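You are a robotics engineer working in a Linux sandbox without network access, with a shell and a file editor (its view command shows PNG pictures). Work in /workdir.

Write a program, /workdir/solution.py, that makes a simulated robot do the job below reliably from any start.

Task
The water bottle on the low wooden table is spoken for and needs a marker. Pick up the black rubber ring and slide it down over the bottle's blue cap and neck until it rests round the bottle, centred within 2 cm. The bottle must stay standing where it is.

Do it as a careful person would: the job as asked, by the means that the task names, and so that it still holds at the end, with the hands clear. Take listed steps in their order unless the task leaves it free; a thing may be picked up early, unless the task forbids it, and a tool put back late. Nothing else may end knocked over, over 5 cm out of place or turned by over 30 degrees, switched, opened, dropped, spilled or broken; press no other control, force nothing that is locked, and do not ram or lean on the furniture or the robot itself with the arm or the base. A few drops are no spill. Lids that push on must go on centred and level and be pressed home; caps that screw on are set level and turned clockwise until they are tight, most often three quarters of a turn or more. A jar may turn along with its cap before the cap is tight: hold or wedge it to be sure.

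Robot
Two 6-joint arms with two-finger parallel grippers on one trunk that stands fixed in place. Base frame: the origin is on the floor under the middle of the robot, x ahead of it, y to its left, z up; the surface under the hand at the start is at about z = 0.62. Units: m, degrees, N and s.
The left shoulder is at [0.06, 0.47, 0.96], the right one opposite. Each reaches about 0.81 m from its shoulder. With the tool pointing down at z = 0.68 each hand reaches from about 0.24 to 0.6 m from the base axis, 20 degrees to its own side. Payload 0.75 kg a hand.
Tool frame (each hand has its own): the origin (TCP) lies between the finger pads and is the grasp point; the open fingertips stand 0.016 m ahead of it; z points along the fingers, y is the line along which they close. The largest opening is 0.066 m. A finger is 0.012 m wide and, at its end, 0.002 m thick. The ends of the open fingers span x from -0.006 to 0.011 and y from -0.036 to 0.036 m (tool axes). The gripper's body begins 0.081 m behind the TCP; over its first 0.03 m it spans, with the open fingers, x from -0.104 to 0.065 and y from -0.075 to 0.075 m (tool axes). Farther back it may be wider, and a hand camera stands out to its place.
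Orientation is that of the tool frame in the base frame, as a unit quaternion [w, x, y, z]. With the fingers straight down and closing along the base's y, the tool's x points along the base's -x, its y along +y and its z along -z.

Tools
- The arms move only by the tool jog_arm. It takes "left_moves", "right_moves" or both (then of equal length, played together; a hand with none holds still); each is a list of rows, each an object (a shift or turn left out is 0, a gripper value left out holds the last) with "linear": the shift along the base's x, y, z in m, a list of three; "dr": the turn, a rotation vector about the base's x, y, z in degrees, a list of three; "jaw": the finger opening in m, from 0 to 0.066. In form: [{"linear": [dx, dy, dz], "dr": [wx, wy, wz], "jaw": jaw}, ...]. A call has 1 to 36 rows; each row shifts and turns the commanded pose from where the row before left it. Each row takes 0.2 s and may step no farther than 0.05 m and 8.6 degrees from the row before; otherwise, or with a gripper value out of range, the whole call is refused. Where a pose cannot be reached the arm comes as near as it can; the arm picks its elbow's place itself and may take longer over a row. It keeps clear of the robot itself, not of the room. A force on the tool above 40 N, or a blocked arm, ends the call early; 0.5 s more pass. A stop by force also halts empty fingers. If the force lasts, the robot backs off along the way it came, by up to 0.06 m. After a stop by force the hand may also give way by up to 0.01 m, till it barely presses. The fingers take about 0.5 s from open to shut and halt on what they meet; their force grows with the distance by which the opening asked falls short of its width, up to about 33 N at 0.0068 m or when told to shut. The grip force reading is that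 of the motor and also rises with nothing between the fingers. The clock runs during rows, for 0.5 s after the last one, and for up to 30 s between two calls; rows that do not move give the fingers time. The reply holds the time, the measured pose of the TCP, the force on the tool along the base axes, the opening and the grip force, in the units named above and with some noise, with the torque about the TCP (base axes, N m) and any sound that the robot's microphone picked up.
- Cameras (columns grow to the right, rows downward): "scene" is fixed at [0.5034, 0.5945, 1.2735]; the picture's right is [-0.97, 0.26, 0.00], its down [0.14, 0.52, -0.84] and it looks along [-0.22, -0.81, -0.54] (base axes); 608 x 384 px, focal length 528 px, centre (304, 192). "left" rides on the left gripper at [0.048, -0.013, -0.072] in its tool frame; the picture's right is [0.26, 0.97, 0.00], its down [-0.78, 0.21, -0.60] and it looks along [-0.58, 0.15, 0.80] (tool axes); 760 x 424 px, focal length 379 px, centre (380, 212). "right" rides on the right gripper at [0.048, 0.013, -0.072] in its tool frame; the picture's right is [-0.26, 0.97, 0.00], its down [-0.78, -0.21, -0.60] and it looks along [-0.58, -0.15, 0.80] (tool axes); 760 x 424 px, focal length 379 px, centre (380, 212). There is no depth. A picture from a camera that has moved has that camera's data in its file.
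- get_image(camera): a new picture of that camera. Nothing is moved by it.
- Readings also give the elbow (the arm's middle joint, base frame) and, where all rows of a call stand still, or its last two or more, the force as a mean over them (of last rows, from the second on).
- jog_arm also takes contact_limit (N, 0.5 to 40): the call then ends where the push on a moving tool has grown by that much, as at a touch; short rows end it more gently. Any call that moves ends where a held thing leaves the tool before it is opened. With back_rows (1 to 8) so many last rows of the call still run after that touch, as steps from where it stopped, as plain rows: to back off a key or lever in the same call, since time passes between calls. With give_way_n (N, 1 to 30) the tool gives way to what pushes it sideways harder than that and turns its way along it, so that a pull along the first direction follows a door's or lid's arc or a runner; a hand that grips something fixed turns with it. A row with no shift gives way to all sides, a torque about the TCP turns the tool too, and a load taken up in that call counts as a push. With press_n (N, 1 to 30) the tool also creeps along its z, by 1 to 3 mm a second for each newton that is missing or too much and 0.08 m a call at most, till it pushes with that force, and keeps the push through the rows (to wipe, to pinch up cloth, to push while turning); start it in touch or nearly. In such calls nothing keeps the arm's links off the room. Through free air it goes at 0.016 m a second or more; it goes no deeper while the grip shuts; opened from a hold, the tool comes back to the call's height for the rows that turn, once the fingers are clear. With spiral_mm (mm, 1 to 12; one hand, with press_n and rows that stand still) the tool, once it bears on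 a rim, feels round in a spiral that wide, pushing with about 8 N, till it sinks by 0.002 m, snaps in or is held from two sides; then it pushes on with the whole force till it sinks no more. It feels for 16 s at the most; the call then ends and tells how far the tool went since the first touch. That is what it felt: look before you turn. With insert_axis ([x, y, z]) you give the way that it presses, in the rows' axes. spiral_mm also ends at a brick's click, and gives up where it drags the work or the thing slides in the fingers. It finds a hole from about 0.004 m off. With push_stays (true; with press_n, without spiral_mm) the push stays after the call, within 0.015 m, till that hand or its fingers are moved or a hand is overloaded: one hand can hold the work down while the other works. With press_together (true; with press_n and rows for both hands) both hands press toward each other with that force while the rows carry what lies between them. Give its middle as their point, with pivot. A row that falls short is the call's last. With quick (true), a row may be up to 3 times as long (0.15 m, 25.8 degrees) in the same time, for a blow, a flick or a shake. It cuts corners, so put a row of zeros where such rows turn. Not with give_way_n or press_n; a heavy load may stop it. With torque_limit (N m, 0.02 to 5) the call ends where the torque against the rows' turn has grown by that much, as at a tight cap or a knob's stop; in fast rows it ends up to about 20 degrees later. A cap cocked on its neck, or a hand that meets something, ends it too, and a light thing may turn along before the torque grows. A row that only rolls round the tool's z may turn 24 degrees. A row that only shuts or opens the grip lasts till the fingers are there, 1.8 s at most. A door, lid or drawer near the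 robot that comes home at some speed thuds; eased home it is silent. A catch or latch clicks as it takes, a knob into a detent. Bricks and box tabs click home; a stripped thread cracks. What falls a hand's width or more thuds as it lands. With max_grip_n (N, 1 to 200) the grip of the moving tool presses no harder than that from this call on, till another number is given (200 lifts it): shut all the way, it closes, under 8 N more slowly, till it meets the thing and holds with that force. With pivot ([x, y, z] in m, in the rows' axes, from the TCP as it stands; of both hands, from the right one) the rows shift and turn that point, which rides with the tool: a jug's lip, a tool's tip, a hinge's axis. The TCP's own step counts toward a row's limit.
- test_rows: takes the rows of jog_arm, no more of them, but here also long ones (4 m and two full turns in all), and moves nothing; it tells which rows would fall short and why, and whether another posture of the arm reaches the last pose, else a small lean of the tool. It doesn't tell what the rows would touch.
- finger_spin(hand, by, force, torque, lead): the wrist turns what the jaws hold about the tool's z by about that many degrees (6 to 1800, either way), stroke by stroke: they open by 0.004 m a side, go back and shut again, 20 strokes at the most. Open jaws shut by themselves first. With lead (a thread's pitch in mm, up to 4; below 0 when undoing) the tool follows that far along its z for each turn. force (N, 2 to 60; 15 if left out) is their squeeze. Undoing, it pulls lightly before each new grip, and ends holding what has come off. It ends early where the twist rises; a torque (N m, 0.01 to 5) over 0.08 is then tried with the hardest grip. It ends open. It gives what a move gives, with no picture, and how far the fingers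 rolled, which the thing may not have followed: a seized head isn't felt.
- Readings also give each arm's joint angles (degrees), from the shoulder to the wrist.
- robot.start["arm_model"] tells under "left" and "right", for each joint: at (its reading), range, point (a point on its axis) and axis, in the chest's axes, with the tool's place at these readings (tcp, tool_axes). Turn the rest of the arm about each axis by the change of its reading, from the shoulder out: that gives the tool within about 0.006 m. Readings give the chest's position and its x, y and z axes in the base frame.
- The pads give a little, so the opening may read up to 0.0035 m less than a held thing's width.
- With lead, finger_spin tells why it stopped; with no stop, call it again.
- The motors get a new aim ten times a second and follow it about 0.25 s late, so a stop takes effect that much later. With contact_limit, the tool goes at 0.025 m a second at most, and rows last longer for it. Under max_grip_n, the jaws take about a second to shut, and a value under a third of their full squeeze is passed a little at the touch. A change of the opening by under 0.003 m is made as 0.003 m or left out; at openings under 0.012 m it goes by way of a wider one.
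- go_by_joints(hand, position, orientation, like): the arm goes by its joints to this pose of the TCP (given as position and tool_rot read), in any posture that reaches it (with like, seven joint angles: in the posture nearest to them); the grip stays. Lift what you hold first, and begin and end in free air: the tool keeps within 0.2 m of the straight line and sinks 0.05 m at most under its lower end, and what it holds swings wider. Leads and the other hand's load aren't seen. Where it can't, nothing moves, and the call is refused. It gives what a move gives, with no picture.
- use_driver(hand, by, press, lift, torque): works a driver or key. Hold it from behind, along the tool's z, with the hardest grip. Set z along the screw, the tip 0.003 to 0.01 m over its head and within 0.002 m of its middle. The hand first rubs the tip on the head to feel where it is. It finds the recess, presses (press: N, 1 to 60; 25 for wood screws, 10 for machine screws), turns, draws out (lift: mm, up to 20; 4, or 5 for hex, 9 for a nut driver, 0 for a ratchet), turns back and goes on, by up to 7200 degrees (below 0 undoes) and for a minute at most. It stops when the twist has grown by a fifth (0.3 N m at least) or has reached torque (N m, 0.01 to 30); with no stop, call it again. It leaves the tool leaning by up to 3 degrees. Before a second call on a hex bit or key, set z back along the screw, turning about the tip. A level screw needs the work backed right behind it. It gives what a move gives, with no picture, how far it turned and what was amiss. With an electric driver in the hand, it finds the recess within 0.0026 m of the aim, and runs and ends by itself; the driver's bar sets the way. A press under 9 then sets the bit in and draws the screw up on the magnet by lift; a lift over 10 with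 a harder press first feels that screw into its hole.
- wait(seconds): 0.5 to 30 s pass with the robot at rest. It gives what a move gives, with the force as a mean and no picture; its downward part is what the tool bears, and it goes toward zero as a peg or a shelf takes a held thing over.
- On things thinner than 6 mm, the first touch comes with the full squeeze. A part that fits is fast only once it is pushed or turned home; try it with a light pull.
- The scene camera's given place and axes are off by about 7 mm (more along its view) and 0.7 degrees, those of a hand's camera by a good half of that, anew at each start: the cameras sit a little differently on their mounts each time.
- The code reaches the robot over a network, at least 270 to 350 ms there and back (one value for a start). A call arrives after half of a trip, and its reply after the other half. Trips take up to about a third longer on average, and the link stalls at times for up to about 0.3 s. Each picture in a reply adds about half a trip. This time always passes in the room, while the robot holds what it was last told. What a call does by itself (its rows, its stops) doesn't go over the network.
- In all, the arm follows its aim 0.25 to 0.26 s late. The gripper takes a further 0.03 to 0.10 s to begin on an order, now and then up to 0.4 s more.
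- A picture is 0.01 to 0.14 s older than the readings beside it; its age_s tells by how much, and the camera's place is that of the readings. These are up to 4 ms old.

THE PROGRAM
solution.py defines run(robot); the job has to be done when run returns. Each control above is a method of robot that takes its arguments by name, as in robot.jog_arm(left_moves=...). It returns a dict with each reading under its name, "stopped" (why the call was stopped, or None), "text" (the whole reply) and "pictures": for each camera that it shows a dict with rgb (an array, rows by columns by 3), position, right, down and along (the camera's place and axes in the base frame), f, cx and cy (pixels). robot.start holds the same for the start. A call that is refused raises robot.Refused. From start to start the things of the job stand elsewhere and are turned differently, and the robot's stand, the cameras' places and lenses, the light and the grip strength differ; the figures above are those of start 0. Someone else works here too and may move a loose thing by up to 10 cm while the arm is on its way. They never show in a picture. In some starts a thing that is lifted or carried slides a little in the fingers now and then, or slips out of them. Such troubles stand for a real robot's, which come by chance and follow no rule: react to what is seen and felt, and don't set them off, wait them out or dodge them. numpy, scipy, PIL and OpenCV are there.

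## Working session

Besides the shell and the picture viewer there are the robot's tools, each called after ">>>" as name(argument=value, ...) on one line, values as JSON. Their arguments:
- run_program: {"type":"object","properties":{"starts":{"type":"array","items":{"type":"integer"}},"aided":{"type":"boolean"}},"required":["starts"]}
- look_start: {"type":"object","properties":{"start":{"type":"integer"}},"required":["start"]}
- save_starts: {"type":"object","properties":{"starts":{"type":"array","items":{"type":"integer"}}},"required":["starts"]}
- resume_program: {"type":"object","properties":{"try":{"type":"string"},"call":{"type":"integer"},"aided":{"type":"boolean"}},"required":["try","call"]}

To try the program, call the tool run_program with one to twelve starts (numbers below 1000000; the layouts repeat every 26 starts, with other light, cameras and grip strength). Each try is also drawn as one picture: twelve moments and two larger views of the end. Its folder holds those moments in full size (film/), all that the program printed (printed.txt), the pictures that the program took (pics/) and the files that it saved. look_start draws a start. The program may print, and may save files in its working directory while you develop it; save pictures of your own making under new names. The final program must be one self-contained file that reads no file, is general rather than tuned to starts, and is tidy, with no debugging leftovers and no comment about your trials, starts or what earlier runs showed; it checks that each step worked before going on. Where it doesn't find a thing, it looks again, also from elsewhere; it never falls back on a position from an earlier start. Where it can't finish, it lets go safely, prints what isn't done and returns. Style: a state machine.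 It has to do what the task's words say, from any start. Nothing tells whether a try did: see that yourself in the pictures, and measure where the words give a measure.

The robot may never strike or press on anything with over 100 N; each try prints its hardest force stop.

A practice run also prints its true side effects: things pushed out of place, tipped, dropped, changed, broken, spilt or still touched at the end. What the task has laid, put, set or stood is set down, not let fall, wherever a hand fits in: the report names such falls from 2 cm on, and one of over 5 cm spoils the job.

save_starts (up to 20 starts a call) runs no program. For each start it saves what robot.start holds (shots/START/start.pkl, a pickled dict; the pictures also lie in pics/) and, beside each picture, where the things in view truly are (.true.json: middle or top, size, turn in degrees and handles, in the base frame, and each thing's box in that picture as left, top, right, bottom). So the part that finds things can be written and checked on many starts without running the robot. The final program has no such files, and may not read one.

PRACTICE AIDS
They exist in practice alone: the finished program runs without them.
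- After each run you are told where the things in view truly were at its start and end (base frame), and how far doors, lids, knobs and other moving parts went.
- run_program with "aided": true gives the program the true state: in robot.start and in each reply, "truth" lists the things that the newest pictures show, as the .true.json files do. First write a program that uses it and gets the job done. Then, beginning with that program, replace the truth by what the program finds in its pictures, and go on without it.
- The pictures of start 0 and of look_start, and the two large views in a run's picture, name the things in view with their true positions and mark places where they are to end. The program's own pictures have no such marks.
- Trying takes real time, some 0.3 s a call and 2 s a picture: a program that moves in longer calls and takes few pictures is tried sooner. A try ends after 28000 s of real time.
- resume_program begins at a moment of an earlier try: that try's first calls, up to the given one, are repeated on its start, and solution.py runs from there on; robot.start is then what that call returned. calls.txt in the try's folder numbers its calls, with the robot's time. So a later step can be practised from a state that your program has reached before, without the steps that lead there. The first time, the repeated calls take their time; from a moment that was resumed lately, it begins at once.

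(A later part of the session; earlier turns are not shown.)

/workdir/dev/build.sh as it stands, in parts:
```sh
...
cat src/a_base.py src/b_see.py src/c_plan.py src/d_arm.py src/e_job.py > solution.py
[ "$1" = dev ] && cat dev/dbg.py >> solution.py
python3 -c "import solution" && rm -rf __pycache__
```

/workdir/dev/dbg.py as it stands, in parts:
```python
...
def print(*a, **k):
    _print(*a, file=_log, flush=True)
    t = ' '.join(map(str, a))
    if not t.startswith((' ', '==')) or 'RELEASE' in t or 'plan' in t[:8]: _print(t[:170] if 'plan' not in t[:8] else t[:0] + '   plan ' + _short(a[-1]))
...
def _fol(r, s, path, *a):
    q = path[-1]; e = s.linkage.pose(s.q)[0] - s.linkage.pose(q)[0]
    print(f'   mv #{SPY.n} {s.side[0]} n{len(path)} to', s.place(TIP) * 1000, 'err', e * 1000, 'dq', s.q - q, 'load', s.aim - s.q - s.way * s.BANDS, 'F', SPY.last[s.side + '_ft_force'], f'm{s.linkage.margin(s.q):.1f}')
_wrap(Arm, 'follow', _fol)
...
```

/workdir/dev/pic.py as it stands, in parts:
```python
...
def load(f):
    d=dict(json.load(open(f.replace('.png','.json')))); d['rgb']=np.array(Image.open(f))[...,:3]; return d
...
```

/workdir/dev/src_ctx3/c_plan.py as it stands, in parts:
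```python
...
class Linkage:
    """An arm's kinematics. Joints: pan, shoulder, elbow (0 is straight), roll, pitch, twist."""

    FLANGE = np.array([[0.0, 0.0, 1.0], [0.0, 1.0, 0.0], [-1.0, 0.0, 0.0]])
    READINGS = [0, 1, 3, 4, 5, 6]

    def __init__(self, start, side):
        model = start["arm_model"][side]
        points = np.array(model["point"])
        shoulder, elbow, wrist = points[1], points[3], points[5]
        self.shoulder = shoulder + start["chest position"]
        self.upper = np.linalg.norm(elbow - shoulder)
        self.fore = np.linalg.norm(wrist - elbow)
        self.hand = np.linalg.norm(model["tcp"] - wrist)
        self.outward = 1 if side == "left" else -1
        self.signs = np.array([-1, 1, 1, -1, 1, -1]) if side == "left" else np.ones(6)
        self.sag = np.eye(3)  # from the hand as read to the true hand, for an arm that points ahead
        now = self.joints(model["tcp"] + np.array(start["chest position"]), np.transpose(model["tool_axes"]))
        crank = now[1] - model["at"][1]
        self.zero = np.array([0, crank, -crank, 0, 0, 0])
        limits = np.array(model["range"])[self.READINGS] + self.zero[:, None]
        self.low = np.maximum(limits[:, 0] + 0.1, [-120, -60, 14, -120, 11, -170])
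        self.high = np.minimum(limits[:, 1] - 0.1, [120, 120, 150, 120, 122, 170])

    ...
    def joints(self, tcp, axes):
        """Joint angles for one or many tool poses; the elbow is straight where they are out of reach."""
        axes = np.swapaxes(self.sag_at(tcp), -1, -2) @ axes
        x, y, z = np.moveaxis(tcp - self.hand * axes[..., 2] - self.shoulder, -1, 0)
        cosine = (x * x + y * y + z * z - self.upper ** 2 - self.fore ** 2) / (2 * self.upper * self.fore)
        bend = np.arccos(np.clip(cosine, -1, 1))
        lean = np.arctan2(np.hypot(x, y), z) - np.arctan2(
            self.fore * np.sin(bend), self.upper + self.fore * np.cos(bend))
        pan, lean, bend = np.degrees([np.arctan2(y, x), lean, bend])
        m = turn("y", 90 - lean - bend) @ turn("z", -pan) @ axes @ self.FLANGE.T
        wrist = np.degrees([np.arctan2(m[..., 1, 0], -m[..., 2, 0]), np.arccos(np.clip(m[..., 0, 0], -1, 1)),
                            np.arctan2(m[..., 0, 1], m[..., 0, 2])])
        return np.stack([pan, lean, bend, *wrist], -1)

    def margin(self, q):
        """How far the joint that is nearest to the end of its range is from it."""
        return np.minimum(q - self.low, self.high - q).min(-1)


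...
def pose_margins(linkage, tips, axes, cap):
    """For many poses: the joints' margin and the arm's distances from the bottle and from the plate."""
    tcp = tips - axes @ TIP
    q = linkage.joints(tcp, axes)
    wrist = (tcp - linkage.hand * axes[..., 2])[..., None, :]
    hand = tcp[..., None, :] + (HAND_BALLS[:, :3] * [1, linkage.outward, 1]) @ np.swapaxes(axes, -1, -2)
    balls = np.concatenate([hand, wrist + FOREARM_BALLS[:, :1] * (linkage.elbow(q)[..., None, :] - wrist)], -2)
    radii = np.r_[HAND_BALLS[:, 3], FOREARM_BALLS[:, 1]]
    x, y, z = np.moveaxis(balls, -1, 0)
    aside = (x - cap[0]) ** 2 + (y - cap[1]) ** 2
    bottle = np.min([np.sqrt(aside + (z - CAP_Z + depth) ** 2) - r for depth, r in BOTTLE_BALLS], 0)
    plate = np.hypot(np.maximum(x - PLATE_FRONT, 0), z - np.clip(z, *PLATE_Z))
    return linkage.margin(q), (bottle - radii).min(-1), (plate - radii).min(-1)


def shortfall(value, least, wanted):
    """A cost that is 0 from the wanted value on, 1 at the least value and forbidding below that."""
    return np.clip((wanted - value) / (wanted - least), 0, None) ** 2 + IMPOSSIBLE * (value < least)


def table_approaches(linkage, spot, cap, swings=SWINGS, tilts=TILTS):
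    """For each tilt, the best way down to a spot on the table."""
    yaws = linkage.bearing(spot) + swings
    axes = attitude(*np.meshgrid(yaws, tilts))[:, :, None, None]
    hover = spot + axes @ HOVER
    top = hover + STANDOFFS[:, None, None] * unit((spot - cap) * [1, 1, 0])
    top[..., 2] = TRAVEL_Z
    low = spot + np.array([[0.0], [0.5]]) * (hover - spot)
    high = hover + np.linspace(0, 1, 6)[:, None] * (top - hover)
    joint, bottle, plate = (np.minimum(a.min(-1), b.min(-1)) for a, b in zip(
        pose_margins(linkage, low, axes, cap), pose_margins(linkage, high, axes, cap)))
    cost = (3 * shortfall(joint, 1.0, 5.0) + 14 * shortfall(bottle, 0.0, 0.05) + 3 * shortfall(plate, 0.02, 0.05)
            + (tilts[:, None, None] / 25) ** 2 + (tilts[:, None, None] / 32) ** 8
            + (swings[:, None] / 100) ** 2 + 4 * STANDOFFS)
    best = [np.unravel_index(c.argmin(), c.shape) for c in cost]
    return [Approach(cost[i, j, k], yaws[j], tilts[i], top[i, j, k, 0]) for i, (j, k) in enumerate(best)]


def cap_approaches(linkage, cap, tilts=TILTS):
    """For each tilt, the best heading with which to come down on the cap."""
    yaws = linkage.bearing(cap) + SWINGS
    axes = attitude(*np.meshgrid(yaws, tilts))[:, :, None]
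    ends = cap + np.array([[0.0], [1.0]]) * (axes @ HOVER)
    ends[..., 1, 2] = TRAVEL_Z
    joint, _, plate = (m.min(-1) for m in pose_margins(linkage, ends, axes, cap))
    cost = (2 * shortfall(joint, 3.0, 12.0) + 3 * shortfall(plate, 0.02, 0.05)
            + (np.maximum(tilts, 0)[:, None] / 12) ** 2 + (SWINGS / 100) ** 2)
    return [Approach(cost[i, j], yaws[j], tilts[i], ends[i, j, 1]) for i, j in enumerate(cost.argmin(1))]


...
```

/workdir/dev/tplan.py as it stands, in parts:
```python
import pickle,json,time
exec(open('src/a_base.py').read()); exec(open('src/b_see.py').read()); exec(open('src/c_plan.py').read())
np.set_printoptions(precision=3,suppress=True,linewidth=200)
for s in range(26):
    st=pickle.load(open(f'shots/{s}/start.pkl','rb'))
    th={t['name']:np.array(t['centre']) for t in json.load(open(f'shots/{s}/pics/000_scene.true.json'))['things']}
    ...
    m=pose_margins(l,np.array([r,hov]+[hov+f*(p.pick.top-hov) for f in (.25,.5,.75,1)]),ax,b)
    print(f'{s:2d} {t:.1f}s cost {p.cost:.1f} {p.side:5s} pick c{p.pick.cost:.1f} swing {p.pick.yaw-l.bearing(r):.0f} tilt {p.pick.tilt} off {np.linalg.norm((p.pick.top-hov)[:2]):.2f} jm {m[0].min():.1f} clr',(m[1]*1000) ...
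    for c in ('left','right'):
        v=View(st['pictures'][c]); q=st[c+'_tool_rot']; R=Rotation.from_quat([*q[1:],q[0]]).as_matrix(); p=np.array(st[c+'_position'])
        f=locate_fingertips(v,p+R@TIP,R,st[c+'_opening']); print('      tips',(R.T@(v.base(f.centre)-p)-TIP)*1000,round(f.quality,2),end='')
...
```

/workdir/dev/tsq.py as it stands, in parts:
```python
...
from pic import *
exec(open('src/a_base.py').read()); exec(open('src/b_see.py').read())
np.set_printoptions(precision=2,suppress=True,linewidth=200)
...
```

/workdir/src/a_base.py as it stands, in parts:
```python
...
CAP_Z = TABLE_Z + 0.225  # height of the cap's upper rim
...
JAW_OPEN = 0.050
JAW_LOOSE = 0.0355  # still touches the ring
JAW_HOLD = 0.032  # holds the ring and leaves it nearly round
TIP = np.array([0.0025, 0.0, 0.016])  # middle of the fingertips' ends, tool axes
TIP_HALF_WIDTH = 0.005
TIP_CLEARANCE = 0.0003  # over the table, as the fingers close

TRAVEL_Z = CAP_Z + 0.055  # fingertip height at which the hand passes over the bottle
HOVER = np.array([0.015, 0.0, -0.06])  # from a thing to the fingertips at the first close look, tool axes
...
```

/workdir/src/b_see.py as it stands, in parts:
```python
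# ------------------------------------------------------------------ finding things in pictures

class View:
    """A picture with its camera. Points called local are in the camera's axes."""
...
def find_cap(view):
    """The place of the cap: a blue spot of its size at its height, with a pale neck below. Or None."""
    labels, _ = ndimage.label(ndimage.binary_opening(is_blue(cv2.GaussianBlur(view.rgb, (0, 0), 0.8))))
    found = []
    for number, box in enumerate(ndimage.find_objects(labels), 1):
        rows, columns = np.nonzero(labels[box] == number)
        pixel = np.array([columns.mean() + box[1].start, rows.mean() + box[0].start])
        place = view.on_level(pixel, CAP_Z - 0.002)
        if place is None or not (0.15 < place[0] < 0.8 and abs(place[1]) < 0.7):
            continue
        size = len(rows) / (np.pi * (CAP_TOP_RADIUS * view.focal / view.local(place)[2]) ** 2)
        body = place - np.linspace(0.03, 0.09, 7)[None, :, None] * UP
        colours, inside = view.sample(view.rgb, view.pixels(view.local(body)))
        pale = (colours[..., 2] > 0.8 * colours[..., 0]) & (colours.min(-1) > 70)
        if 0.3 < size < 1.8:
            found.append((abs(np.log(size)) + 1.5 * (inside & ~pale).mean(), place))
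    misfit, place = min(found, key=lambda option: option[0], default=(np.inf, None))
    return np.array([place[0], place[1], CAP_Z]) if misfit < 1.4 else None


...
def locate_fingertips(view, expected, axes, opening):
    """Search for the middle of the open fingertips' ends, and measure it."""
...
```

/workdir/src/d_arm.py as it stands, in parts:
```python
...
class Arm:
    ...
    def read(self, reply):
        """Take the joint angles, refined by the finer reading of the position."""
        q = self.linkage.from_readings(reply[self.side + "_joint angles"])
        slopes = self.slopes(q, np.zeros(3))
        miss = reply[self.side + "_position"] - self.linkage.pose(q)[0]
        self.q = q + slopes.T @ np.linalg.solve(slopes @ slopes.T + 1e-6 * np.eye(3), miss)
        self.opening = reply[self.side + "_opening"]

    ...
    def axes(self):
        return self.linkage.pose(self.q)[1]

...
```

View /workdir/dev/m4.png

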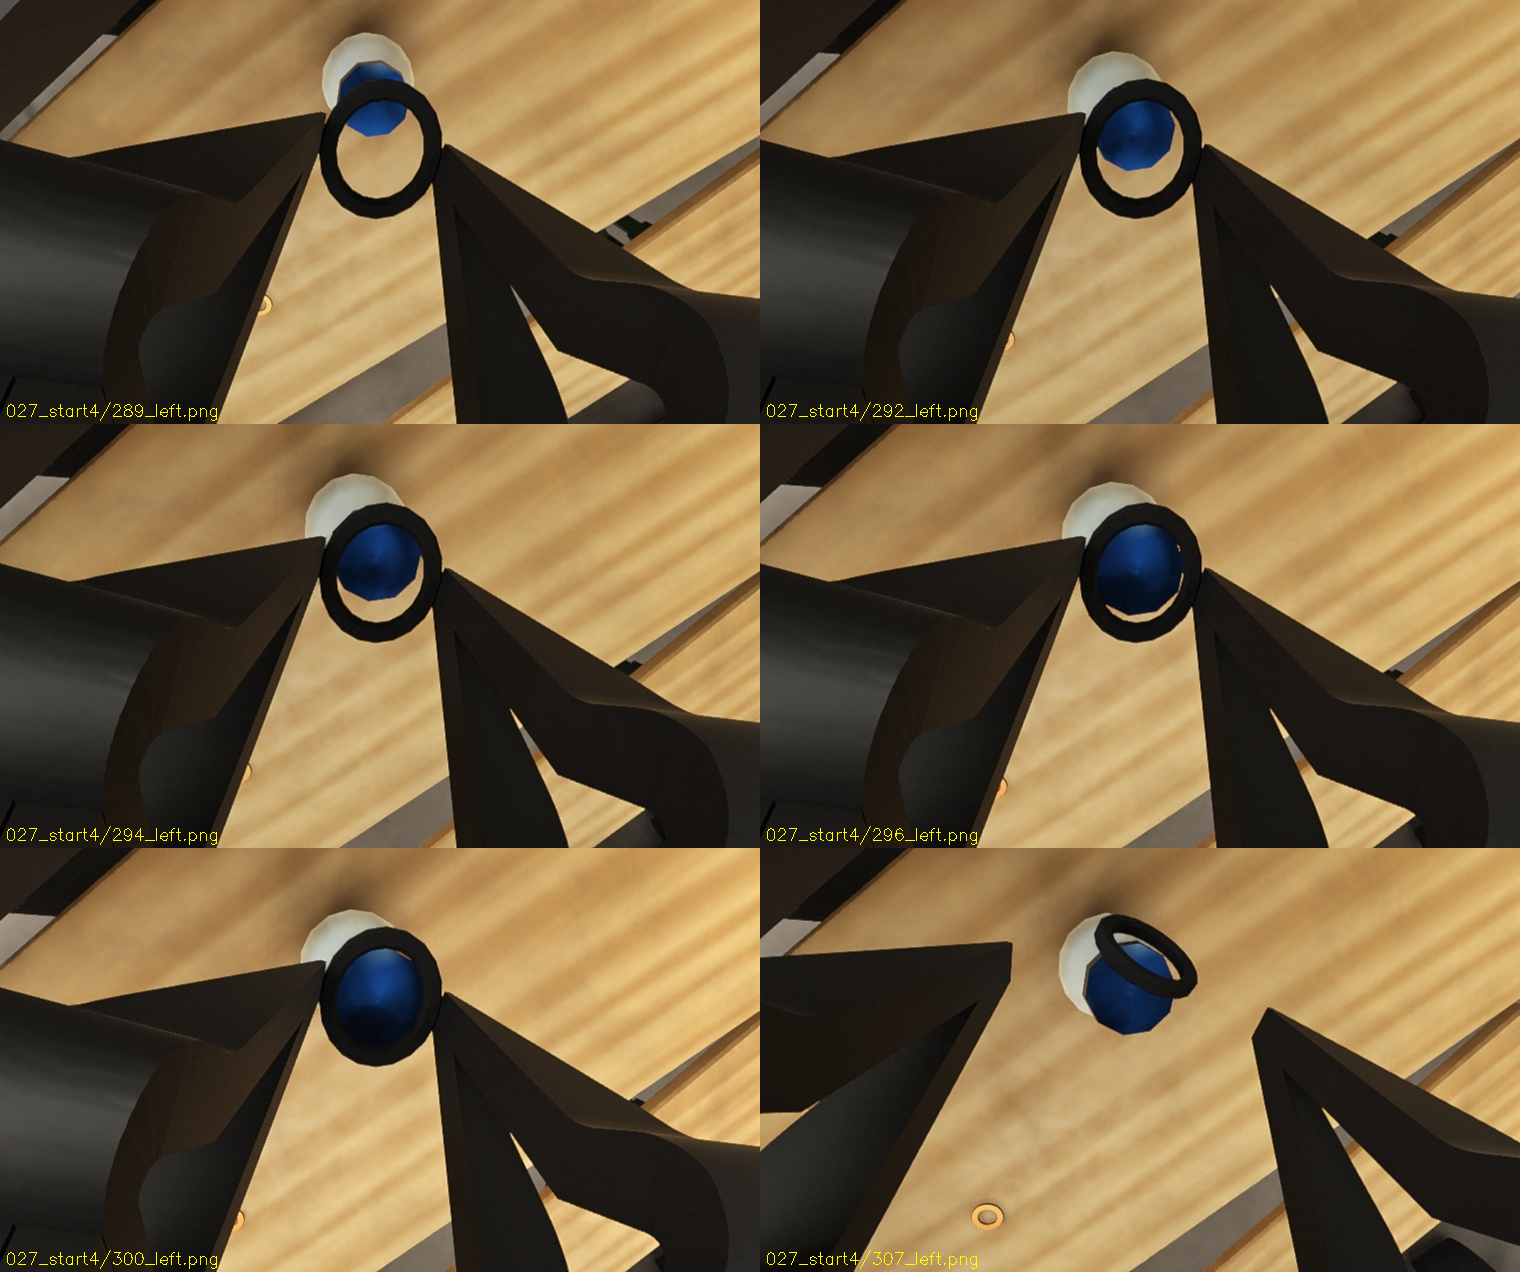

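View /workdir/dev/m.png

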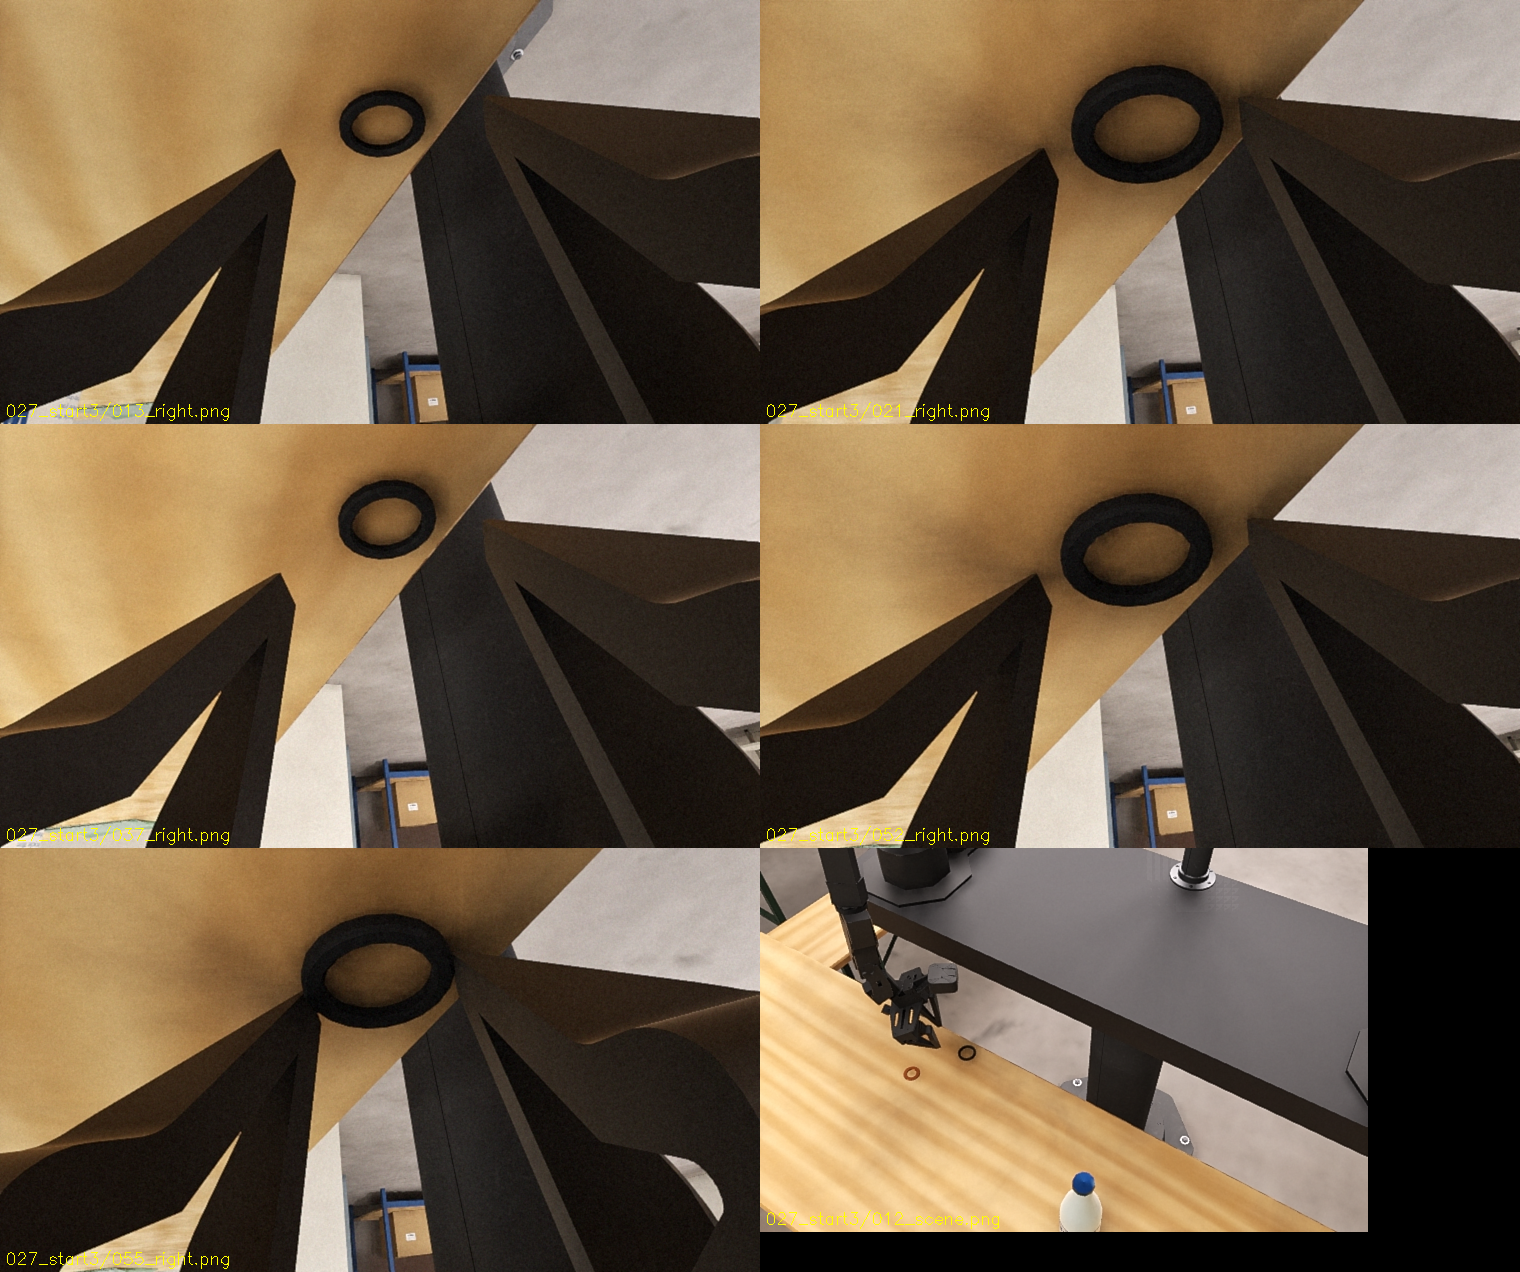

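```bash
cd /workdir; cat dev/pic.py; cat > dev/ttips.py <<'E'
import pickle,json,time,re,glob
exec(open('src/a_base.py').read()); exec(open('src/b_see.py').read())
np.set_printoptions(precision=2,suppress=True,linewidth=200)
for s in range(26):
    st=pickle.load(open(f'shots/{s}/start.pkl','rb'))
    print(s,end=' ')
    for c in ('left','right'):
        v=View(st['pictures'][c]); q=st[c+'_tool_rot']; R=Rotation.from_quat([*q[1:],q[0]]).as_matrix(); p=np.array(st[c+'_position'])
        f=locate_fingertips(v,p+R@TIP,R,st[c+'_opening']); print('  ',c,f.centre*1000,round(f.quality,2),end='')
    print()
    for d in glob.glob(f'runs/027_start{s}/log.txt'):
        for l in [l for l in open(d) if l.startswith('   tips')][:5]: print('        ',re.sub(r'base.*sh','',l.split('ring[')[0]))
E
python3 dev/ttips.py; grep -h "jaw" runs/028*/log.txt | cut -c1-70 | head -40
```

```text
import json,glob
import numpy as np
from PIL import Image
def load(f):
    d=dict(json.load(open(f.replace('.png','.json')))); d['rgb']=np.array(Image.open(f))[...,:3]; return d
def pics(run):
    fs=[f for f in sorted(glob.glob(f'/workdir/runs/{run}/pics/*.png')) if '/000_' not in f]
    ns=[int(l.split()[0]) for l in open(f'/workdir/runs/{run}/calls.txt') if 'get_image' in l]
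    assert len(fs)==len(ns),(len(fs),len(ns))
    return dict(zip(ns,fs))
if __name__=='__main__':
    import sys; P=pics(sys.argv[1]); print(' '.join(P[int(n)] for n in sys.argv[2:]))
0    left [ -4.11 -11.78 106.59] 1.0   right [ -6.29 -16.96  92.91] 1.0
            tips #10 [ -4.04 -11.75 106.46]  0.050 q 1.00  
1    left [  0.81 -14.99  99.72] 1.0   right [  1.51 -15.23 103.64] 1.0
            tips #10 [  0.8  -15.01  99.9 ]  0.050 q 1.00  
2    left [ -1.14 -11.46  97.59] 1.0   right [ -0.63 -16.09  94.86] 1.0
            tips #10 [ -1.09 -11.44  97.57]  0.050 q 1.00  
3    left [ -4.71 -18.77  98.66] 1.0   right [  0.63 -17.11  93.38] 1.0
            tips #11 [  2.52 -15.6   85.97]  0.050 q 0.54  
            tips #32 [  0.96 -16.8   92.25]  0.050 q 0.67  
            tips #60 [  2.54 -15.58  85.92]  0.050 q 0.54  
            tips #81 [  2.54 -15.59  85.97]  0.050 q 0.54  
            tips #102 [  0.87 -16.87  92.52]  0.050 q 0.65  
4    left [  0.49 -16.7   97.  ] 1.0   right [ -4.2  -12.33  99.66] 1.0
            tips #10 [  0.5  -16.76  97.18]  0.050 q 1.00  
            tips #37 [  0.49 -16.74  96.91]  0.050 q 1.00  
            tips #63 [  0.51 -16.78  97.24]  0.050 q 1.00  
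            tips #89 [  0.52 -16.75  97.05]  0.050 q 1.00  
            tips #119 [  0.52 -16.72  96.96]  0.050 q 1.00  
5    left [ -0.05 -14.64 101.42] 1.0   right [ -3.4  -16.53 104.71] 1.0
            tips #10 [ -3.42 -16.6  104.97]  0.050 q 1.00  
            tips #34 [ -3.41 -16.6  104.99]  0.050 q 1.00  
            tips #79 [ -0.01 -14.66 101.56]  0.050 q 1.00  
6    left [  3.45 -14.21  97.12] 0.97   right [  1.   -18.43 104.57] 1.0
            tips #10 [  3.44 -14.21  97.02]  0.050 q 1.00  
7    left [  0.52 -12.19 101.88] 1.0   right [  1.78 -20.27  95.4 ] 1.0
8    left [  4.06 -15.77 106.19] 1.0   right [ -0.56 -17.28  94.09] 1.0
9    left [ -1.34 -13.81 101.56] 0.99   right [  0.31 -13.41  97.26] 1.0
10    left [ -3.19 -16.95  95.96] 1.0   right [  0.24 -15.35  86.44] 1.0
11    left [  2.86 -17.89 104.28] 1.0   right [  3.66 -11.7  101.17] 1.0
12    left [  1.51 -16.77  98.84] 1.0   right [  0.97 -15.14 108.24] 1.0
13    left [  3.52 -15.95  97.86] 1.0   right [ -5.99 -16.47  97.56] 1.0
            tips #10 [ -5.99 -16.49  97.81]  0.050 q 1.00  
14    left [  1.24 -13.48  95.86] 0.99   right [ -0.83 -14.85 102.82] 1.0
15    left [  4.08 -17.47  98.51] 0.86   right [ -0.88 -16.09 100.8 ] 1.0
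16    left [  1.54 -13.63  93.36] 0.99   right [ -4.27 -14.61  99.09] 1.0
17    left [ -0.19 -16.87 102.15] 1.0   right [  1.87 -14.83  93.87] 1.0
18    left [  2.21 -14.92  95.87] 1.0   right [ -1.03 -16.57  95.58] 0.99
19    left [ -1.44 -17.23  96.92] 0.92   right [  1.95 -10.87  94.89] 1.0
20    left [ -1.31 -12.59  94.24] 1.0   right [ -4.26 -13.75  97.06] 1.0
21    left [  0.15 -17.38 106.92] 1.0   right [ -1.65 -13.64 104.61] 0.88
22    left [ -0.51 -15.32  97.76] 0.99   right [  2.45 -16.09  95.66] 1.0
23    left [  0.73 -16.23  97.64] 1.0   right [ -6.62 -13.62 108.53] 1.0
24    left [ -3.61 -16.24  94.34] 0.99   right [ -2.44 -11.34  95.68] 1.0
25    left [ -5.55 -14.64  95.14] 0.99   right [  1.09 -18.78 101.21] 1.0
   jaw (0.05,) 0.05 0.0  ring[0.312, 0.096, 0.623] t0 bot[0.281, 0.175
   jaw (0.032,) 0.0322 0.5  ring[0.312, 0.096, 0.623] t0 bot[0.281, 0.
X jaw 0.032 clear 0.0015 dx 0 miss [0.49 0.25 0.35] op 0.0322 f 0.5 th
   jaw (0.05,) 0.05 0.0  ring[0.313, 0.095, 0.623] t0 bot[0.281, 0.175
   jaw (0.028,) 0.0281 1.3  ring[0.313, 0.095, 0.623] t0 bot[0.281, 0.
X jaw 0.028 clear 0.0003 dx 0 miss [-0.54 -0.28  0.53] op 0.0281 f 1.3
   jaw (0.05,) 0.0503 0.1  ring[0.315, 0.094, 0.623] t0 bot[0.281, 0.1
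   jaw (0.028,) 0.0281 1.0  ring[0.315, 0.094, 0.623] t0 bot[0.281, 0.
X jaw 0.028 clear 0.0015 dx 0 miss [ 0.59  0.18 -0.05] op 0.0281 f 1.0
   jaw (0.05,) 0.05 0.2  ring[0.315, 0.094, 0.623] t0 bot[0.281, 0.175
   jaw (0.032,) 0.0329 4.4  ring[0.313, 0.092, 0.623] t0 bot[0.281, 0.
X jaw 0.032 clear 0.0003 dx 0 miss [1.19 0.79 0.11] op 0.0329 f 4.4 LE
   jaw (0.05,) 0.0503 0.1  ring[0.334, 0.078, 0.623] t180 bot[0.281, 0
   jaw (0.05,) 0.05 0.0  ring[0.381, -0.137, 0.623] t0 bot[0.462, 0.11
   jaw (0.032,) 0.0323 1.2  ring[0.381, -0.137, 0.623] t0 bot[0.462, 0
X jaw 0.032 clear 0.0015 dx 0 miss [ 0.66  0.25 -0.64] op 0.0323 f 1.2
   jaw (0.05,) 0.05 0.2  ring[0.383, -0.133, 0.623] t0 bot[0.462, 0.11
   jaw (0.028,) 0.0287 1.1  ring[0.384, -0.134, 0.623] t0 bot[0.462, 0
X jaw 0.028 clear 0.0003 dx 0 miss [ 0.17  0.27 -0.12] op 0.0287 f 1.1
   jaw (0.05,) 0.0505 0.1  ring[0.383, -0.135, 0.623] t0 bot[0.462, 0.
   jaw (0.028,) 0.028 0.7  ring[0.383, -0.134, 0.623] t0 bot[0.462, 0.
X jaw 0.028 clear 0.0015 dx 0 miss [-1.12  0.11 -0.5 ] op 0.028 f 0.7 
   jaw (0.05,) 0.05 0.0  ring[0.382, -0.135, 0.623] t0 bot[0.462, 0.11
   jaw (0.032,) 0.0322 0.9  ring[0.384, -0.136, 0.623] t0 bot[0.462, 0
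X jaw 0.032 clear 0.0003 dx 0 miss [0.55 0.04 0.29] op 0.0322 f 0.9 th
   jaw (0.05,) 0.0503 0.1  ring[0.383, -0.137, 0.623] t0 bot[0.462, 0.
   jaw (0.024,) 0.0231 3.6  ring[0.383, -0.136, 0.623] t0 bot[0.462, 0
X jaw 0.024 clear 0.0003 dx 0 miss [-0.15  1.    0.2 ] op 0.0231 f 3.6
   jaw (0.05,) 0.0501 0.1  ring[0.382, -0.136, 0.623] t0 bot[0.462, 0.
   jaw (0.032,) 0.0323 0.2  ring[0.382, -0.137, 0.623] t0 bot[0.462, 0
X jaw 0.032 clear 0.0008 dx 0.003 miss [-1.   -0.66  0.15] op 0.0323 f
   jaw (0.05,) 0.0503 0.2  ring[0.38, -0.138, 0.623] t0 bot[0.462, 0.1
   jaw (0.03,) 0.0286 1.0  ring[0.38, -0.137, 0.623] t0 bot[0.462, 0.1
X jaw 0.03 clear 0.0008 dx 0 miss [-0.7   0.22  0.34] op 0.0286 f 1.0 
   jaw (0.05,) 0.0496 0.0  ring[0.379, -0.138, 0.623] t0 bot[0.462, 0.
   jaw (0.032,) 0.0319 1.5  ring[0.379, -0.138, 0.623] t0 bot[0.462, 0
X jaw 0.032 clear 0.0015 dx 0 miss [-1.21  0.01  0.36] op 0.0319 f 1.5
   jaw (0.05,) 0.0496 0.1  ring[0.379, -0.138, 0.623] t0 bot[0.462, 0.
   jaw (0.028,) 0.0281 1.1  ring[0.379, -0.138, 0.623] t0 bot[0.462, 0
X jaw 0.028 clear 0.0003 dx 0 miss [ 0.87 -0.81 -0.14] op 0.0281 f 1.1
```

```bash
cd /workdir; python3 -c "
import json
for s in (0,7,19):
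    d=json.load(open(f'shots/{s}/pics/000_scene.true.json'))
    print({k:v for k,v in d.items() if k!='things'})
    for t in d['things']: print('  ',t)
"; ls dev; cp -r src dev/src_ctx4
```

```text
{'time_s': 0.0}
   {'name': 'rubber sealing ring', 'centre': [0.362, 0.0, 0.623], 'size': [0.036, 0.036, 0.005], 'yaw': 124.0, 'tilt': 0, 'foot_top_z': [0.62, 0.625], 'box': [286, 314, 308, 331]}
   {'name': 'water bottle', 'centre': [0.513, 0.015, 0.733], 'size': [0.06, 0.057, 0.227], 'yaw': -29.0, 'tilt': 0, 'foot_top_z': [0.62, 0.847], 'box': [176, 228, 225, 364]}
   {'name': 'copper washer', 'centre': [0.399, -0.187, 0.622], 'size': [0.032, 0.032, 0.003], 'yaw': 45.0, 'tilt': 0, 'foot_top_z': [0.62, 0.623], 'box': [245, 250, 262, 261]}
{'time_s': 0.0}
   {'name': 'rubber sealing ring', 'centre': [0.418, 0.02, 0.623], 'size': [0.036, 0.036, 0.005], 'yaw': -10.0, 'tilt': 0, 'foot_top_z': [0.62, 0.625], 'box': [196, 324, 218, 341]}
   {'name': 'water bottle', 'centre': [0.319, 0.191, 0.733], 'size': [0.06, 0.057, 0.227], 'yaw': -60.0, 'tilt': 0, 'foot_top_z': [0.62, 0.847], 'box': [300, 243, 341, 375]}
{'time_s': 0.0}
   {'name': 'rubber sealing ring', 'centre': [0.439, -0.006, 0.623], 'size': [0.036, 0.036, 0.005], 'yaw': 52.0, 'tilt': 0, 'foot_top_z': [0.62, 0.625], 'box': [320, 315, 339, 334]}
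   {'name': 'water bottle', 'centre': [0.343, 0.124, 0.733], 'size': [0.06, 0.057, 0.227], 'yaw': -100.0, 'tilt': 0, 'foot_top_z': [0.62, 0.847], 'box': [318, 179, 351, 262]}
   {'name': 'copper washer', 'centre': [0.41, -0.255, 0.622], 'size': [0.032, 0.032, 0.003], 'yaw': 90.0, 'tilt': 0, 'foot_top_z': [0.62, 0.623]}
build.sh
dbg.py
e1.py
e10.py
e11.py
e12.py
e13.py
e14.py
e15.py
e2.py
e3.py
e4.py
e5.py
e6.py
e7.py
e8.py
e9.py
lg.sh
lib0.py
m.png
m.py
m4.png
mont.py
pic.py
reach.py
scene0.png
scene1.png
scene2.png
sil.py
src_ctx2
src_ctx3
summ.py
t.py
t6.py
tfing.py
tfit.py
tplan.py
tsee.py
tsq.py
ttips.py
vis0.py
z.png
z.py
zz.py
```

```bash
cd /workdir; cat dev/tsq.py | head -40; sed -n 1,60p dev/e15.py; grep -h "^X" runs/028*/log.txt | cut -c1-220; grep -l "has moved" runs/*/log.txt runs/*/printed.txt
```

```text
import sys; sys.path.insert(0,'dev')
from pic import *
exec(open('src/a_base.py').read()); exec(open('src/b_see.py').read())
np.set_printoptions(precision=2,suppress=True,linewidth=200)
old=ring_outline
def new(view, centre, axes, squash):
    spokes = np.column_stack([np.cos(RING_SPOKES), np.sin(RING_SPOKES) * (1 - squash)]) @ axes[:, :2].T
    wall = np.column_stack([np.cos(RING_SPOKES)*(1-squash), np.sin(RING_SPOKES)]); wall=unit(wall) @ axes[:, :2].T
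    middle = view.pixels(centre + RING_RADIUS * spokes)
    normals = outward_normals(np.roll(middle, -1, 0) - np.roll(middle, 1, 0), middle)
    corners = view.pixels(centre + spokes[:, None] * RING_RADIUS + wall[:,None]* RING_SECTION[:, :1] + RING_SECTION[:, 1:] * axes[:, 2])
    reach, each = (corners * normals[:, None]).sum(2), np.arange(len(spokes))
    return np.r_[corners[each, reach.argmax(1)], corners[each, reach.argmin(1)]], np.r_[normals, -normals]
P=pics('028_start5'); y=unit(np.array([0.97,-0.21,-0.15]))
for n,jaw in ((21,32.3),(38,28.7),(61,28.0),(80,32.2),(99,23.1)):
    v0=View(load(P[n])); v=View(load(P[n+3]))
    f0=fit_ring(v0,Fit(np.array([-.004,-.016,.1035]),v0.axes.T@UP),y,(14,8,4,2),20)
    print(n,jaw,'before',f0.centre*1000,f0.quality)
    for name,o in (('scaled',old),('wall',new)):
        ring_outline=o
        f=fit_ring(v,f0._replace(shape=(35.5-jaw)/35.8),y,(8,4,2,2),tilt_stiffness=300,squash_stiffness=0.1)
        g=fit_ring(v,f,y,(4,2,2),tilt_stiffness=2,squash_stiffness=0.1)
        print('   ',name,'stiff',(f.centre-f0.centre)*1000,round(f.shape,3),f.quality,' free',(g.centre-f0.centre)*1000,round(g.shape,3),g.quality,round(angle_between(g.normal,f0.normal),1))
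    ring_outline=old

_gp = grasp_point
def run(robot):
    global SPY, TIP_CLEARANCE, grasp_point
    SPY = _Spy(robot); job = Job(SPY)
    job.survey(); job.choose(); job.approach()
    arm, pick = job.arm, job.plan.pick; axes = attitude(pick.yaw, pick.tilt)
    for jaw, clear, dx in [(.032,.0015,0),(.028,.0003,0),(.028,.0015,0),(.032,.0003,0),(.024,.0003,0),(.032,.0008,.003),(.030,.0008,0)]*2:
        TIP_CLEARANCE = clear
        grasp_point = lambda t, dx=dx: _gp(t) + np.array([-np.sign(t)*dx*-1, 0, 0]) @ attitude(0, t)
        try:
            job.close_in()
            point = arm.tips + grasp_point(pick.tilt); miss = (arm.place(point) - job.lying)
            out = f'X jaw {jaw} clear {clear} dx {dx} miss {(miss @ attitude(pick.yaw,0))*1000*[1,1,-1]}'
            try: arm.set_jaw(jaw)
            except Setback: out += ' LEFT-in-grip'
            out += f' op {arm.opening} f {SPY.last[arm.side+"_grasp_force"]}'
            p0 = arm.place(TIP)
            try: arm.move(TIP, p0 + 0.02*UP, axes, step=0.015)
            except Setback: out += ' LEFT-in-lift'
            arm.look(); print(out, f'then f {SPY.last[arm.side+"_grasp_force"]}', _tr()[:34])
            try: arm.move(TIP, p0 + 0.002*UP, axes, step=0.015); arm.set_jaw(JAW_OPEN)
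            except Setback: arm.set_jaw(JAW_OPEN)
        except Setback as e: print('X', e)
        arm.move(TIP, p0 + 0.025*UP, axes, step=0.015)
        job.measure_lying_ring(job.lying, 0.04)
X jaw 0.032 clear 0.0015 dx 0 miss [0.49 0.25 0.35] op 0.0322 f 0.5 then f 0.2  ring[0.311, 0.097, 0.639] t0 bot[
X jaw 0.028 clear 0.0003 dx 0 miss [-0.54 -0.28  0.53] op 0.0281 f 1.3 then f 1.5  ring[0.31, 0.097, 0.639] t0 bot[0
X jaw 0.028 clear 0.0015 dx 0 miss [ 0.59  0.18 -0.05] op 0.0281 f 1.0 then f 1.4  ring[0.314, 0.093, 0.64] t0 bot[0
X jaw 0.032 clear 0.0003 dx 0 miss [1.19 0.79 0.11] op 0.0329 f 4.4 LEFT-in-lift then f 0.1  ring[0.314, 0.092, 0.623] t0 bot[
X the fingers did not get round the ring
X the fingers did not get round the ring
X the fingers did not get round the ring
X the fingers did not get round the ring
X the fingers did not get round the ring
X the fingers did not get round the ring
X the fingers did not get round the ring
X the fingers did not get round the ring
X the fingers did not get round the ring
X the fingers did not get round the ring
X jaw 0.032 clear 0.0015 dx 0 miss [ 0.66  0.25 -0.64] op 0.0323 f 1.2 then f 0.7  ring[0.382, -0.135, 0.64] t1 bot[
X jaw 0.028 clear 0.0003 dx 0 miss [ 0.17  0.27 -0.12] op 0.0287 f 1.1 then f 1.2  ring[0.384, -0.133, 0.64] t0 bot[
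X jaw 0.028 clear 0.0015 dx 0 miss [-1.12  0.11 -0.5 ] op 0.028 f 0.7 then f 1.0  ring[0.382, -0.135, 0.64] t0 bot[
X jaw 0.032 clear 0.0003 dx 0 miss [0.55 0.04 0.29] op 0.0322 f 0.9 then f 0.3  ring[0.383, -0.134, 0.64] t0 bot[
X jaw 0.024 clear 0.0003 dx 0 miss [-0.15  1.    0.2 ] op 0.0231 f 3.6 then f 3.2  ring[0.384, -0.135, 0.641] t0 bot
X jaw 0.032 clear 0.0008 dx 0.003 miss [-1.   -0.66  0.15] op 0.0323 f 0.2 then f 0.5  ring[0.382, -0.137, 0.64] t0 bot[
X jaw 0.03 clear 0.0008 dx 0 miss [-0.7   0.22  0.34] op 0.0286 f 1.0 then f 1.0  ring[0.381, -0.136, 0.64] t0 bot[
X jaw 0.032 clear 0.0015 dx 0 miss [-1.21  0.01  0.36] op 0.0319 f 1.5 then f 0.2  ring[0.379, -0.138, 0.623] t0 bot
X jaw 0.028 clear 0.0003 dx 0 miss [ 0.87 -0.81 -0.14] op 0.0281 f 1.1 then f 0.8  ring[0.381, -0.136, 0.641] t1 bot
X jaw 0.028 clear 0.0015 dx 0 miss [1.12 0.06 0.51] op 0.0281 f 0.8 then f 0.8  ring[0.379, -0.137, 0.641] t1 bot
X jaw 0.032 clear 0.0003 dx 0 miss [-0.3   0.17 -0.24] op 0.0323 f 0.9 then f 0.0  ring[0.377, -0.137, 0.623] t0 bot
X jaw 0.024 clear 0.0003 dx 0 miss [0.62 0.18 0.03] op 0.0251 f 2.2 then f 2.3  ring[0.377, -0.136, 0.64] t0 bot[
X jaw 0.032 clear 0.0008 dx 0.003 miss [0.81 0.51 0.59] op 0.0323 f 0.4 then f 0.1  ring[0.376, -0.136, 0.623] t0 bot
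X jaw 0.03 clear 0.0008 dx 0 miss [ 0.1   0.41 -0.29] op 0.0304 f 0.8 then f 0.0  ring[0.377, -0.135, 0.623] t0 bot
```

```bash
cd /workdir; python3 dev/tsq.py | grep -v wall
```

```text
21 32.3 before [ -3.75 -15.79 103.94] 1.0
    scaled stiff [ 0.33 -0.82  1.07] 0.1 0.9375  free [ 0.35 -0.85  1.21] 0.103 0.9375 1.1
38 28.7 before [ -4.02 -15.55 103.2 ] 1.0
    scaled stiff [ 0.38 -0.2  -0.61] 0.199 0.9375  free [ 0.42  0.05 -1.92] 0.206 0.925 2.2
61 28.0 before [ -4.17 -17.12 102.92] 1.0
    scaled stiff [ 0.28  0.15 -0.17] 0.207 0.95  free [ 0.32  0.38 -1.36] 0.215 0.94375 1.4
80 32.2 before [ -3.41 -15.41 103.46] 1.0
    scaled stiff [-0.13 -0.19 -0.65] 0.098 0.93125  free [-0.12 -0.11 -1.06] 0.101 0.93125 0.4
99 23.1 before [ -4.57 -16.   103.26] 1.0
    scaled stiff [ 0.87 -0.22 -0.31] 0.343 0.94375  free [ 0.92  0.01 -1.49] 0.35 0.94375 1.2
```

```bash
cd /workdir; python3 - <<'E'
import re
def sub(f,a,b,n=1):
    s=open(f).read(); assert s.count(a)>=1,(f,a); open(f,'w').write(s.replace(a,b) if n==0 else s.replace(a,b,n))
f='src/a_base.py'
sub(f,'''JAW_LOOSE = 0.0355  # still touches the ring
JAW_HOLD = 0.032  # holds the ring and leaves it nearly round
''','''JAW_FREE = 0.0375  # just clear of the ring
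JAW_HOLD = 0.0265  # the soft ring is held only once it is squashed this far
JAW_STEP = 0.0031  # the least change that the jaws make
''')
sub(f,'TIP_CLEARANCE = 0.0003','TIP_CLEARANCE = 0.0008')
f='src/c_plan.py'
sub(f,'''    READINGS = [0, 1, 3, 4, 5, 6]
''','''    READINGS = [0, 1, 3, 4, 5, 6]
    LEAST_BEND = 18.0
    LEAST_MARGINS = np.array([3.0, 2.5, 8.0, 5.0, 3.0, 5.0])
    WANTED_MARGINS = np.array([12.0, 6.0, 30.0, 15.0, 12.0, 15.0])
''')
sub(f,'[-120, -60, 14, -120, 11, -170]','[-120, -60, self.LEAST_BEND, -120, 11, -170]')
sub(f,'"""Joint angles for one or many tool poses; the elbow is straight where they are out of reach."""','"""Joint angles for one or many tool poses. Toward a pose that is out of reach, the arm points."""')
sub(f,'bend = np.arccos(np.clip(cosine, -1, 1))','bend = np.arccos(np.clip(cosine, -1, np.cos(np.radians(self.LEAST_BEND))))')
sub(f,'''    def margin(self, q):
        """How far the joint that is nearest to the end of its range is from it."""
        return np.minimum(q - self.low, self.high - q).min(-1)
''','''    def ease(self, q):
        """1 or more where all joints are well within their ranges, 0 where one of them only just is."""
        margins = np.minimum(q - self.low, self.high - q)
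        return ((margins - self.LEAST_MARGINS) / (self.WANTED_MARGINS - self.LEAST_MARGINS)).min(-1)

    def reaches(self, tips, axes):
        """A little more lenient than the planner, so that a plan is not dropped for a trifle."""
        return self.ease(self.joints(tips - axes @ TIP, axes)) > -0.15
''')
sub(f,"the joints' margin and","the joints' ease and")
sub(f,'return linkage.margin(q),','return linkage.ease(q),')
sub(f,'3 * shortfall(joint, 1.0, 5.0)','3 * shortfall(joint, 0.0, 1.0)')
sub(f,'''    ends = cap + np.array([[0.0], [1.0]]) * (axes @ HOVER)
    ends[..., 1, 2] = TRAVEL_Z
''','''    ends = cap + axes @ HOVER * np.array([[1.0], [0.0], [0.0]]) + axes[..., 0] * np.array([[0.0], [0.02], [-0.01]])
    ends[..., 2] = TRAVEL_Z, CAP_Z, CAP_Z
''')
sub(f,'''    cost = (2 * shortfall(joint, 3.0, 12.0) + 3 * shortfall(plate, 0.02, 0.05)
''','''    cost = (3 * shortfall(joint, 0.0, 1.0) + 3 * shortfall(plate, 0.02, 0.05)
''')
sub(f,'ends[i, j, 1])','ends[i, j, 0])')
sub('dev/dbg.py',"f'm{s.linkage.margin(s.q):.1f}'","f'e{s.linkage.ease(s.q):.2f} op {s.opening*1000:.1f}'")
s=open('dev/tplan.py').read(); s=s[:s.index("    for c in ('left'")].replace("jm {m[0].min():.1f}","ease {m[0].min():.2f}"); open('dev/tplan.py','w').write(s)
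E
python3 dev/tplan.py
```

```text
 0 0.5s cost 5.6 left  pick c1.1 swing 30 tilt 22.5 off 0.00 ease 1.23 clr [ 65. 105. 112. 134. 146. 163.] plate 0.04 put c4.5 swing 0 None [0.362 0.   ] [0.513 0.015]
 1 0.2s cost 6.8 left  pick c2.5 swing 0 tilt 25.0 off 0.00 ease 0.32 clr [ 90. 100. 111. 119. 138. 161.] plate 0.06 put c4.3 swing 0 None [ 0.355 -0.058] [0.524 0.057]
 2 0.1s cost 6.4 left  pick c3.0 swing 120 tilt -27.5 off 0.00 ease 0.84 clr [ 52.  68.  71.  80.  86. 109.] plate 0.11 put c3.4 swing -150 None [0.339 0.007] [ 0.361 -0.1  ]
 3 0.5s cost 9.9 right pick c4.5 swing 75 tilt 20.0 off 0.00 ease 0.45 clr [319. 341. 346. 355. 363. 377.] plate 0.02 put c0.8 swing 30 [0.33  0.009 0.622] [ 0.256 -0.238] [0.446 0.127]
 4 0.1s cost 3.0 left  pick c3.0 swing 15 tilt -17.5 off 0.00 ease 0.67 clr [31. 37. 42. 51. 59. 88.] plate 0.09 put c0.0 swing 0 None [0.312 0.096] [0.281 0.175]
 5 0.6s cost 5.4 right pick c0.0 swing 0 tilt 2.5 off 0.00 ease 2.13 clr [137. 158. 165. 179. 203. 237.] plate 0.12 put c0.2 swing 30 [ 0.309 -0.012  0.622] [ 0.381 -0.137] [0.462 0.117]
 6 0.1s cost 12.3 left  pick c12.3 swing 45 tilt -5.0 off 0.00 ease 0.07 clr [11.  9. 18. 24. 41. 75.] plate 0.20 put c0.0 swing 0 None [0.474 0.153] [0.397 0.176]
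 7 0.1s cost 2.7 left  pick c1.1 swing 0 tilt 15.0 off 0.00 ease 0.60 clr [ 43.  55.  65.  72. 101. 142.] plate 0.13 put c1.6 swing 0 None [0.418 0.02 ] [0.319 0.191]
 8 0.6s cost 6.2 right pick c0.9 swing 45 tilt 20.0 off 0.00 ease 1.18 clr [235. 275. 283. 295. 314. 341.] plate 0.09 put c1.5 swing 0 [0.33  0.051 0.622] [ 0.347 -0.076] [0.273 0.249]
 9 0.1s cost 0.8 left  pick c0.4 swing 0 tilt 7.5 off 0.00 ease 0.66 clr [ 81.  66.  76.  88. 107. 140.] plate 0.07 put c0.4 swing 0 None [0.35  0.002] [0.4   0.184]
10 0.5s cost 6.7 right pick c0.1 swing 0 tilt 7.5 off 0.00 ease 1.73 clr [ 71.  96. 103. 124. 157. 178.] plate 0.17 put c0.1 swing 0 [ 0.351 -0.012  0.622] [ 0.446 -0.115] [0.498 0.064]
11 0.1s cost 0.5 left  pick c0.1 swing 0 tilt 7.5 off 0.00 ease 0.89 clr [289. 289. 297. 304. 317. 334.] plate 0.07 put c0.4 swing 0 None [0.346 0.005] [0.42 0.41]
12 0.1s cost 2.0 left  pick c2.0 swing 30 tilt -2.5 off 0.00 ease 0.91 clr [36. 32. 39. 45. 68. 96.] plate 0.14 put c0.0 swing 0 None [0.4   0.089] [0.324 0.18 ]
13 0.1s cost 0.1 right pick c0.0 swing 0 tilt 2.5 off 0.00 ease 1.65 clr [ 92.  96. 105. 116. 139. 163.] plate 0.19 put c0.0 swing 0 None [ 0.466 -0.159] [ 0.332 -0.001]
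14 0.1s cost 2.1 left  pick c1.0 swing -30 tilt 12.5 off 0.00 ease 0.56 clr [116. 100. 110. 119. 140. 168.] plate 0.05 put c1.1 swing 0 None [ 0.307 -0.035] [0.496 0.101]
15 0.6s cost 7.9 right pick c2.6 swing 0 tilt 25.0 off 0.00 ease 0.31 clr [271. 297. 300. 309. 317. 332.] plate 0.16 put c1.2 swing 30 [0.33  0.03  0.622] [ 0.495 -0.051] [0.393 0.293]
16 0.5s cost 5.3 right pick c0.1 swing 0 tilt 7.5 off 0.00 ease 1.12 clr [153. 176. 183. 197. 222. 244.] plate 0.13 put c0.2 swing 30 [0.309 0.009 0.622] [ 0.408 -0.172] [0.457 0.088]
17 0.6s cost 8.1 right pick c0.0 swing 0 tilt 2.5 off 0.00 ease 2.23 clr [ 81. 104. 111. 129. 160. 199.] plate 0.14 put c0.0 swing 0 [ 0.351 -0.033  0.622] [ 0.402 -0.145] [0.505 0.045]
18 0.1s cost 1.6 left  pick c0.5 swing 0 tilt 12.5 off 0.00 ease 0.69 clr [129. 130. 141. 148. 170. 194.] plate 0.10 put c1.1 swing 0 None [0.384 0.006] [0.557 0.182]
19 0.4s cost 8.3 right pick c2.2 swing 15 tilt 25.0 off 0.00 ease 0.43 clr [ 81. 110. 115. 123. 135. 153.] plate 0.14 put c6.1 swing 0 None [ 0.439 -0.006] [0.343 0.124]
20 0.1s cost 1.4 left  pick c0.6 swing -60 tilt 10.0 off 0.00 ease 1.82 clr [122. 102. 112. 121. 137. 165.] plate 0.04 put c0.8 swing 0 None [0.288 0.015] [0.499 0.095]
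21 0.1s cost 6.8 right pick c5.9 swing 120 tilt -25.0 off 0.00 ease 0.62 clr [30. 47. 50. 60. 67. 93.] plate 0.04 put c1.0 swing 90 None [ 0.387 -0.031] [ 0.448 -0.099]
22 0.1s cost 6.0 left  pick c3.1 swing -120 tilt -22.5 off 0.00 ease 1.38 clr [ 50.  60.  64.  74.  80. 104.] plate 0.03 put c2.8 swing 150 None [0.38  0.047] [0.474 0.005]
23 0.1s cost 0.0 left  pick c0.0 swing 0 tilt -2.5 off 0.00 ease 1.37 clr [150. 162. 171. 180. 191. 213.] plate 0.11 put c0.0 swing 0 None [0.365 0.075] [0.303 0.319]
24 0.6s cost 5.6 right pick c0.5 swing -30 tilt 15.0 off 0.00 ease 1.02 clr [345. 365. 372. 380. 388. 401.] plate 0.06 put c0.7 swing 30 [0.309 0.009 0.622] [ 0.36  -0.075] [0.411 0.364]
25 0.7s cost 9.7 right pick c3.1 swing 0 tilt 25.0 off 0.00 ease 0.19 clr [274. 275. 281. 289. 301. 322.] plate 0.20 put c1.6 swing 30 [ 0.33  -0.012  0.622] [ 0.569 -0.138] [0.301 0.151]
```

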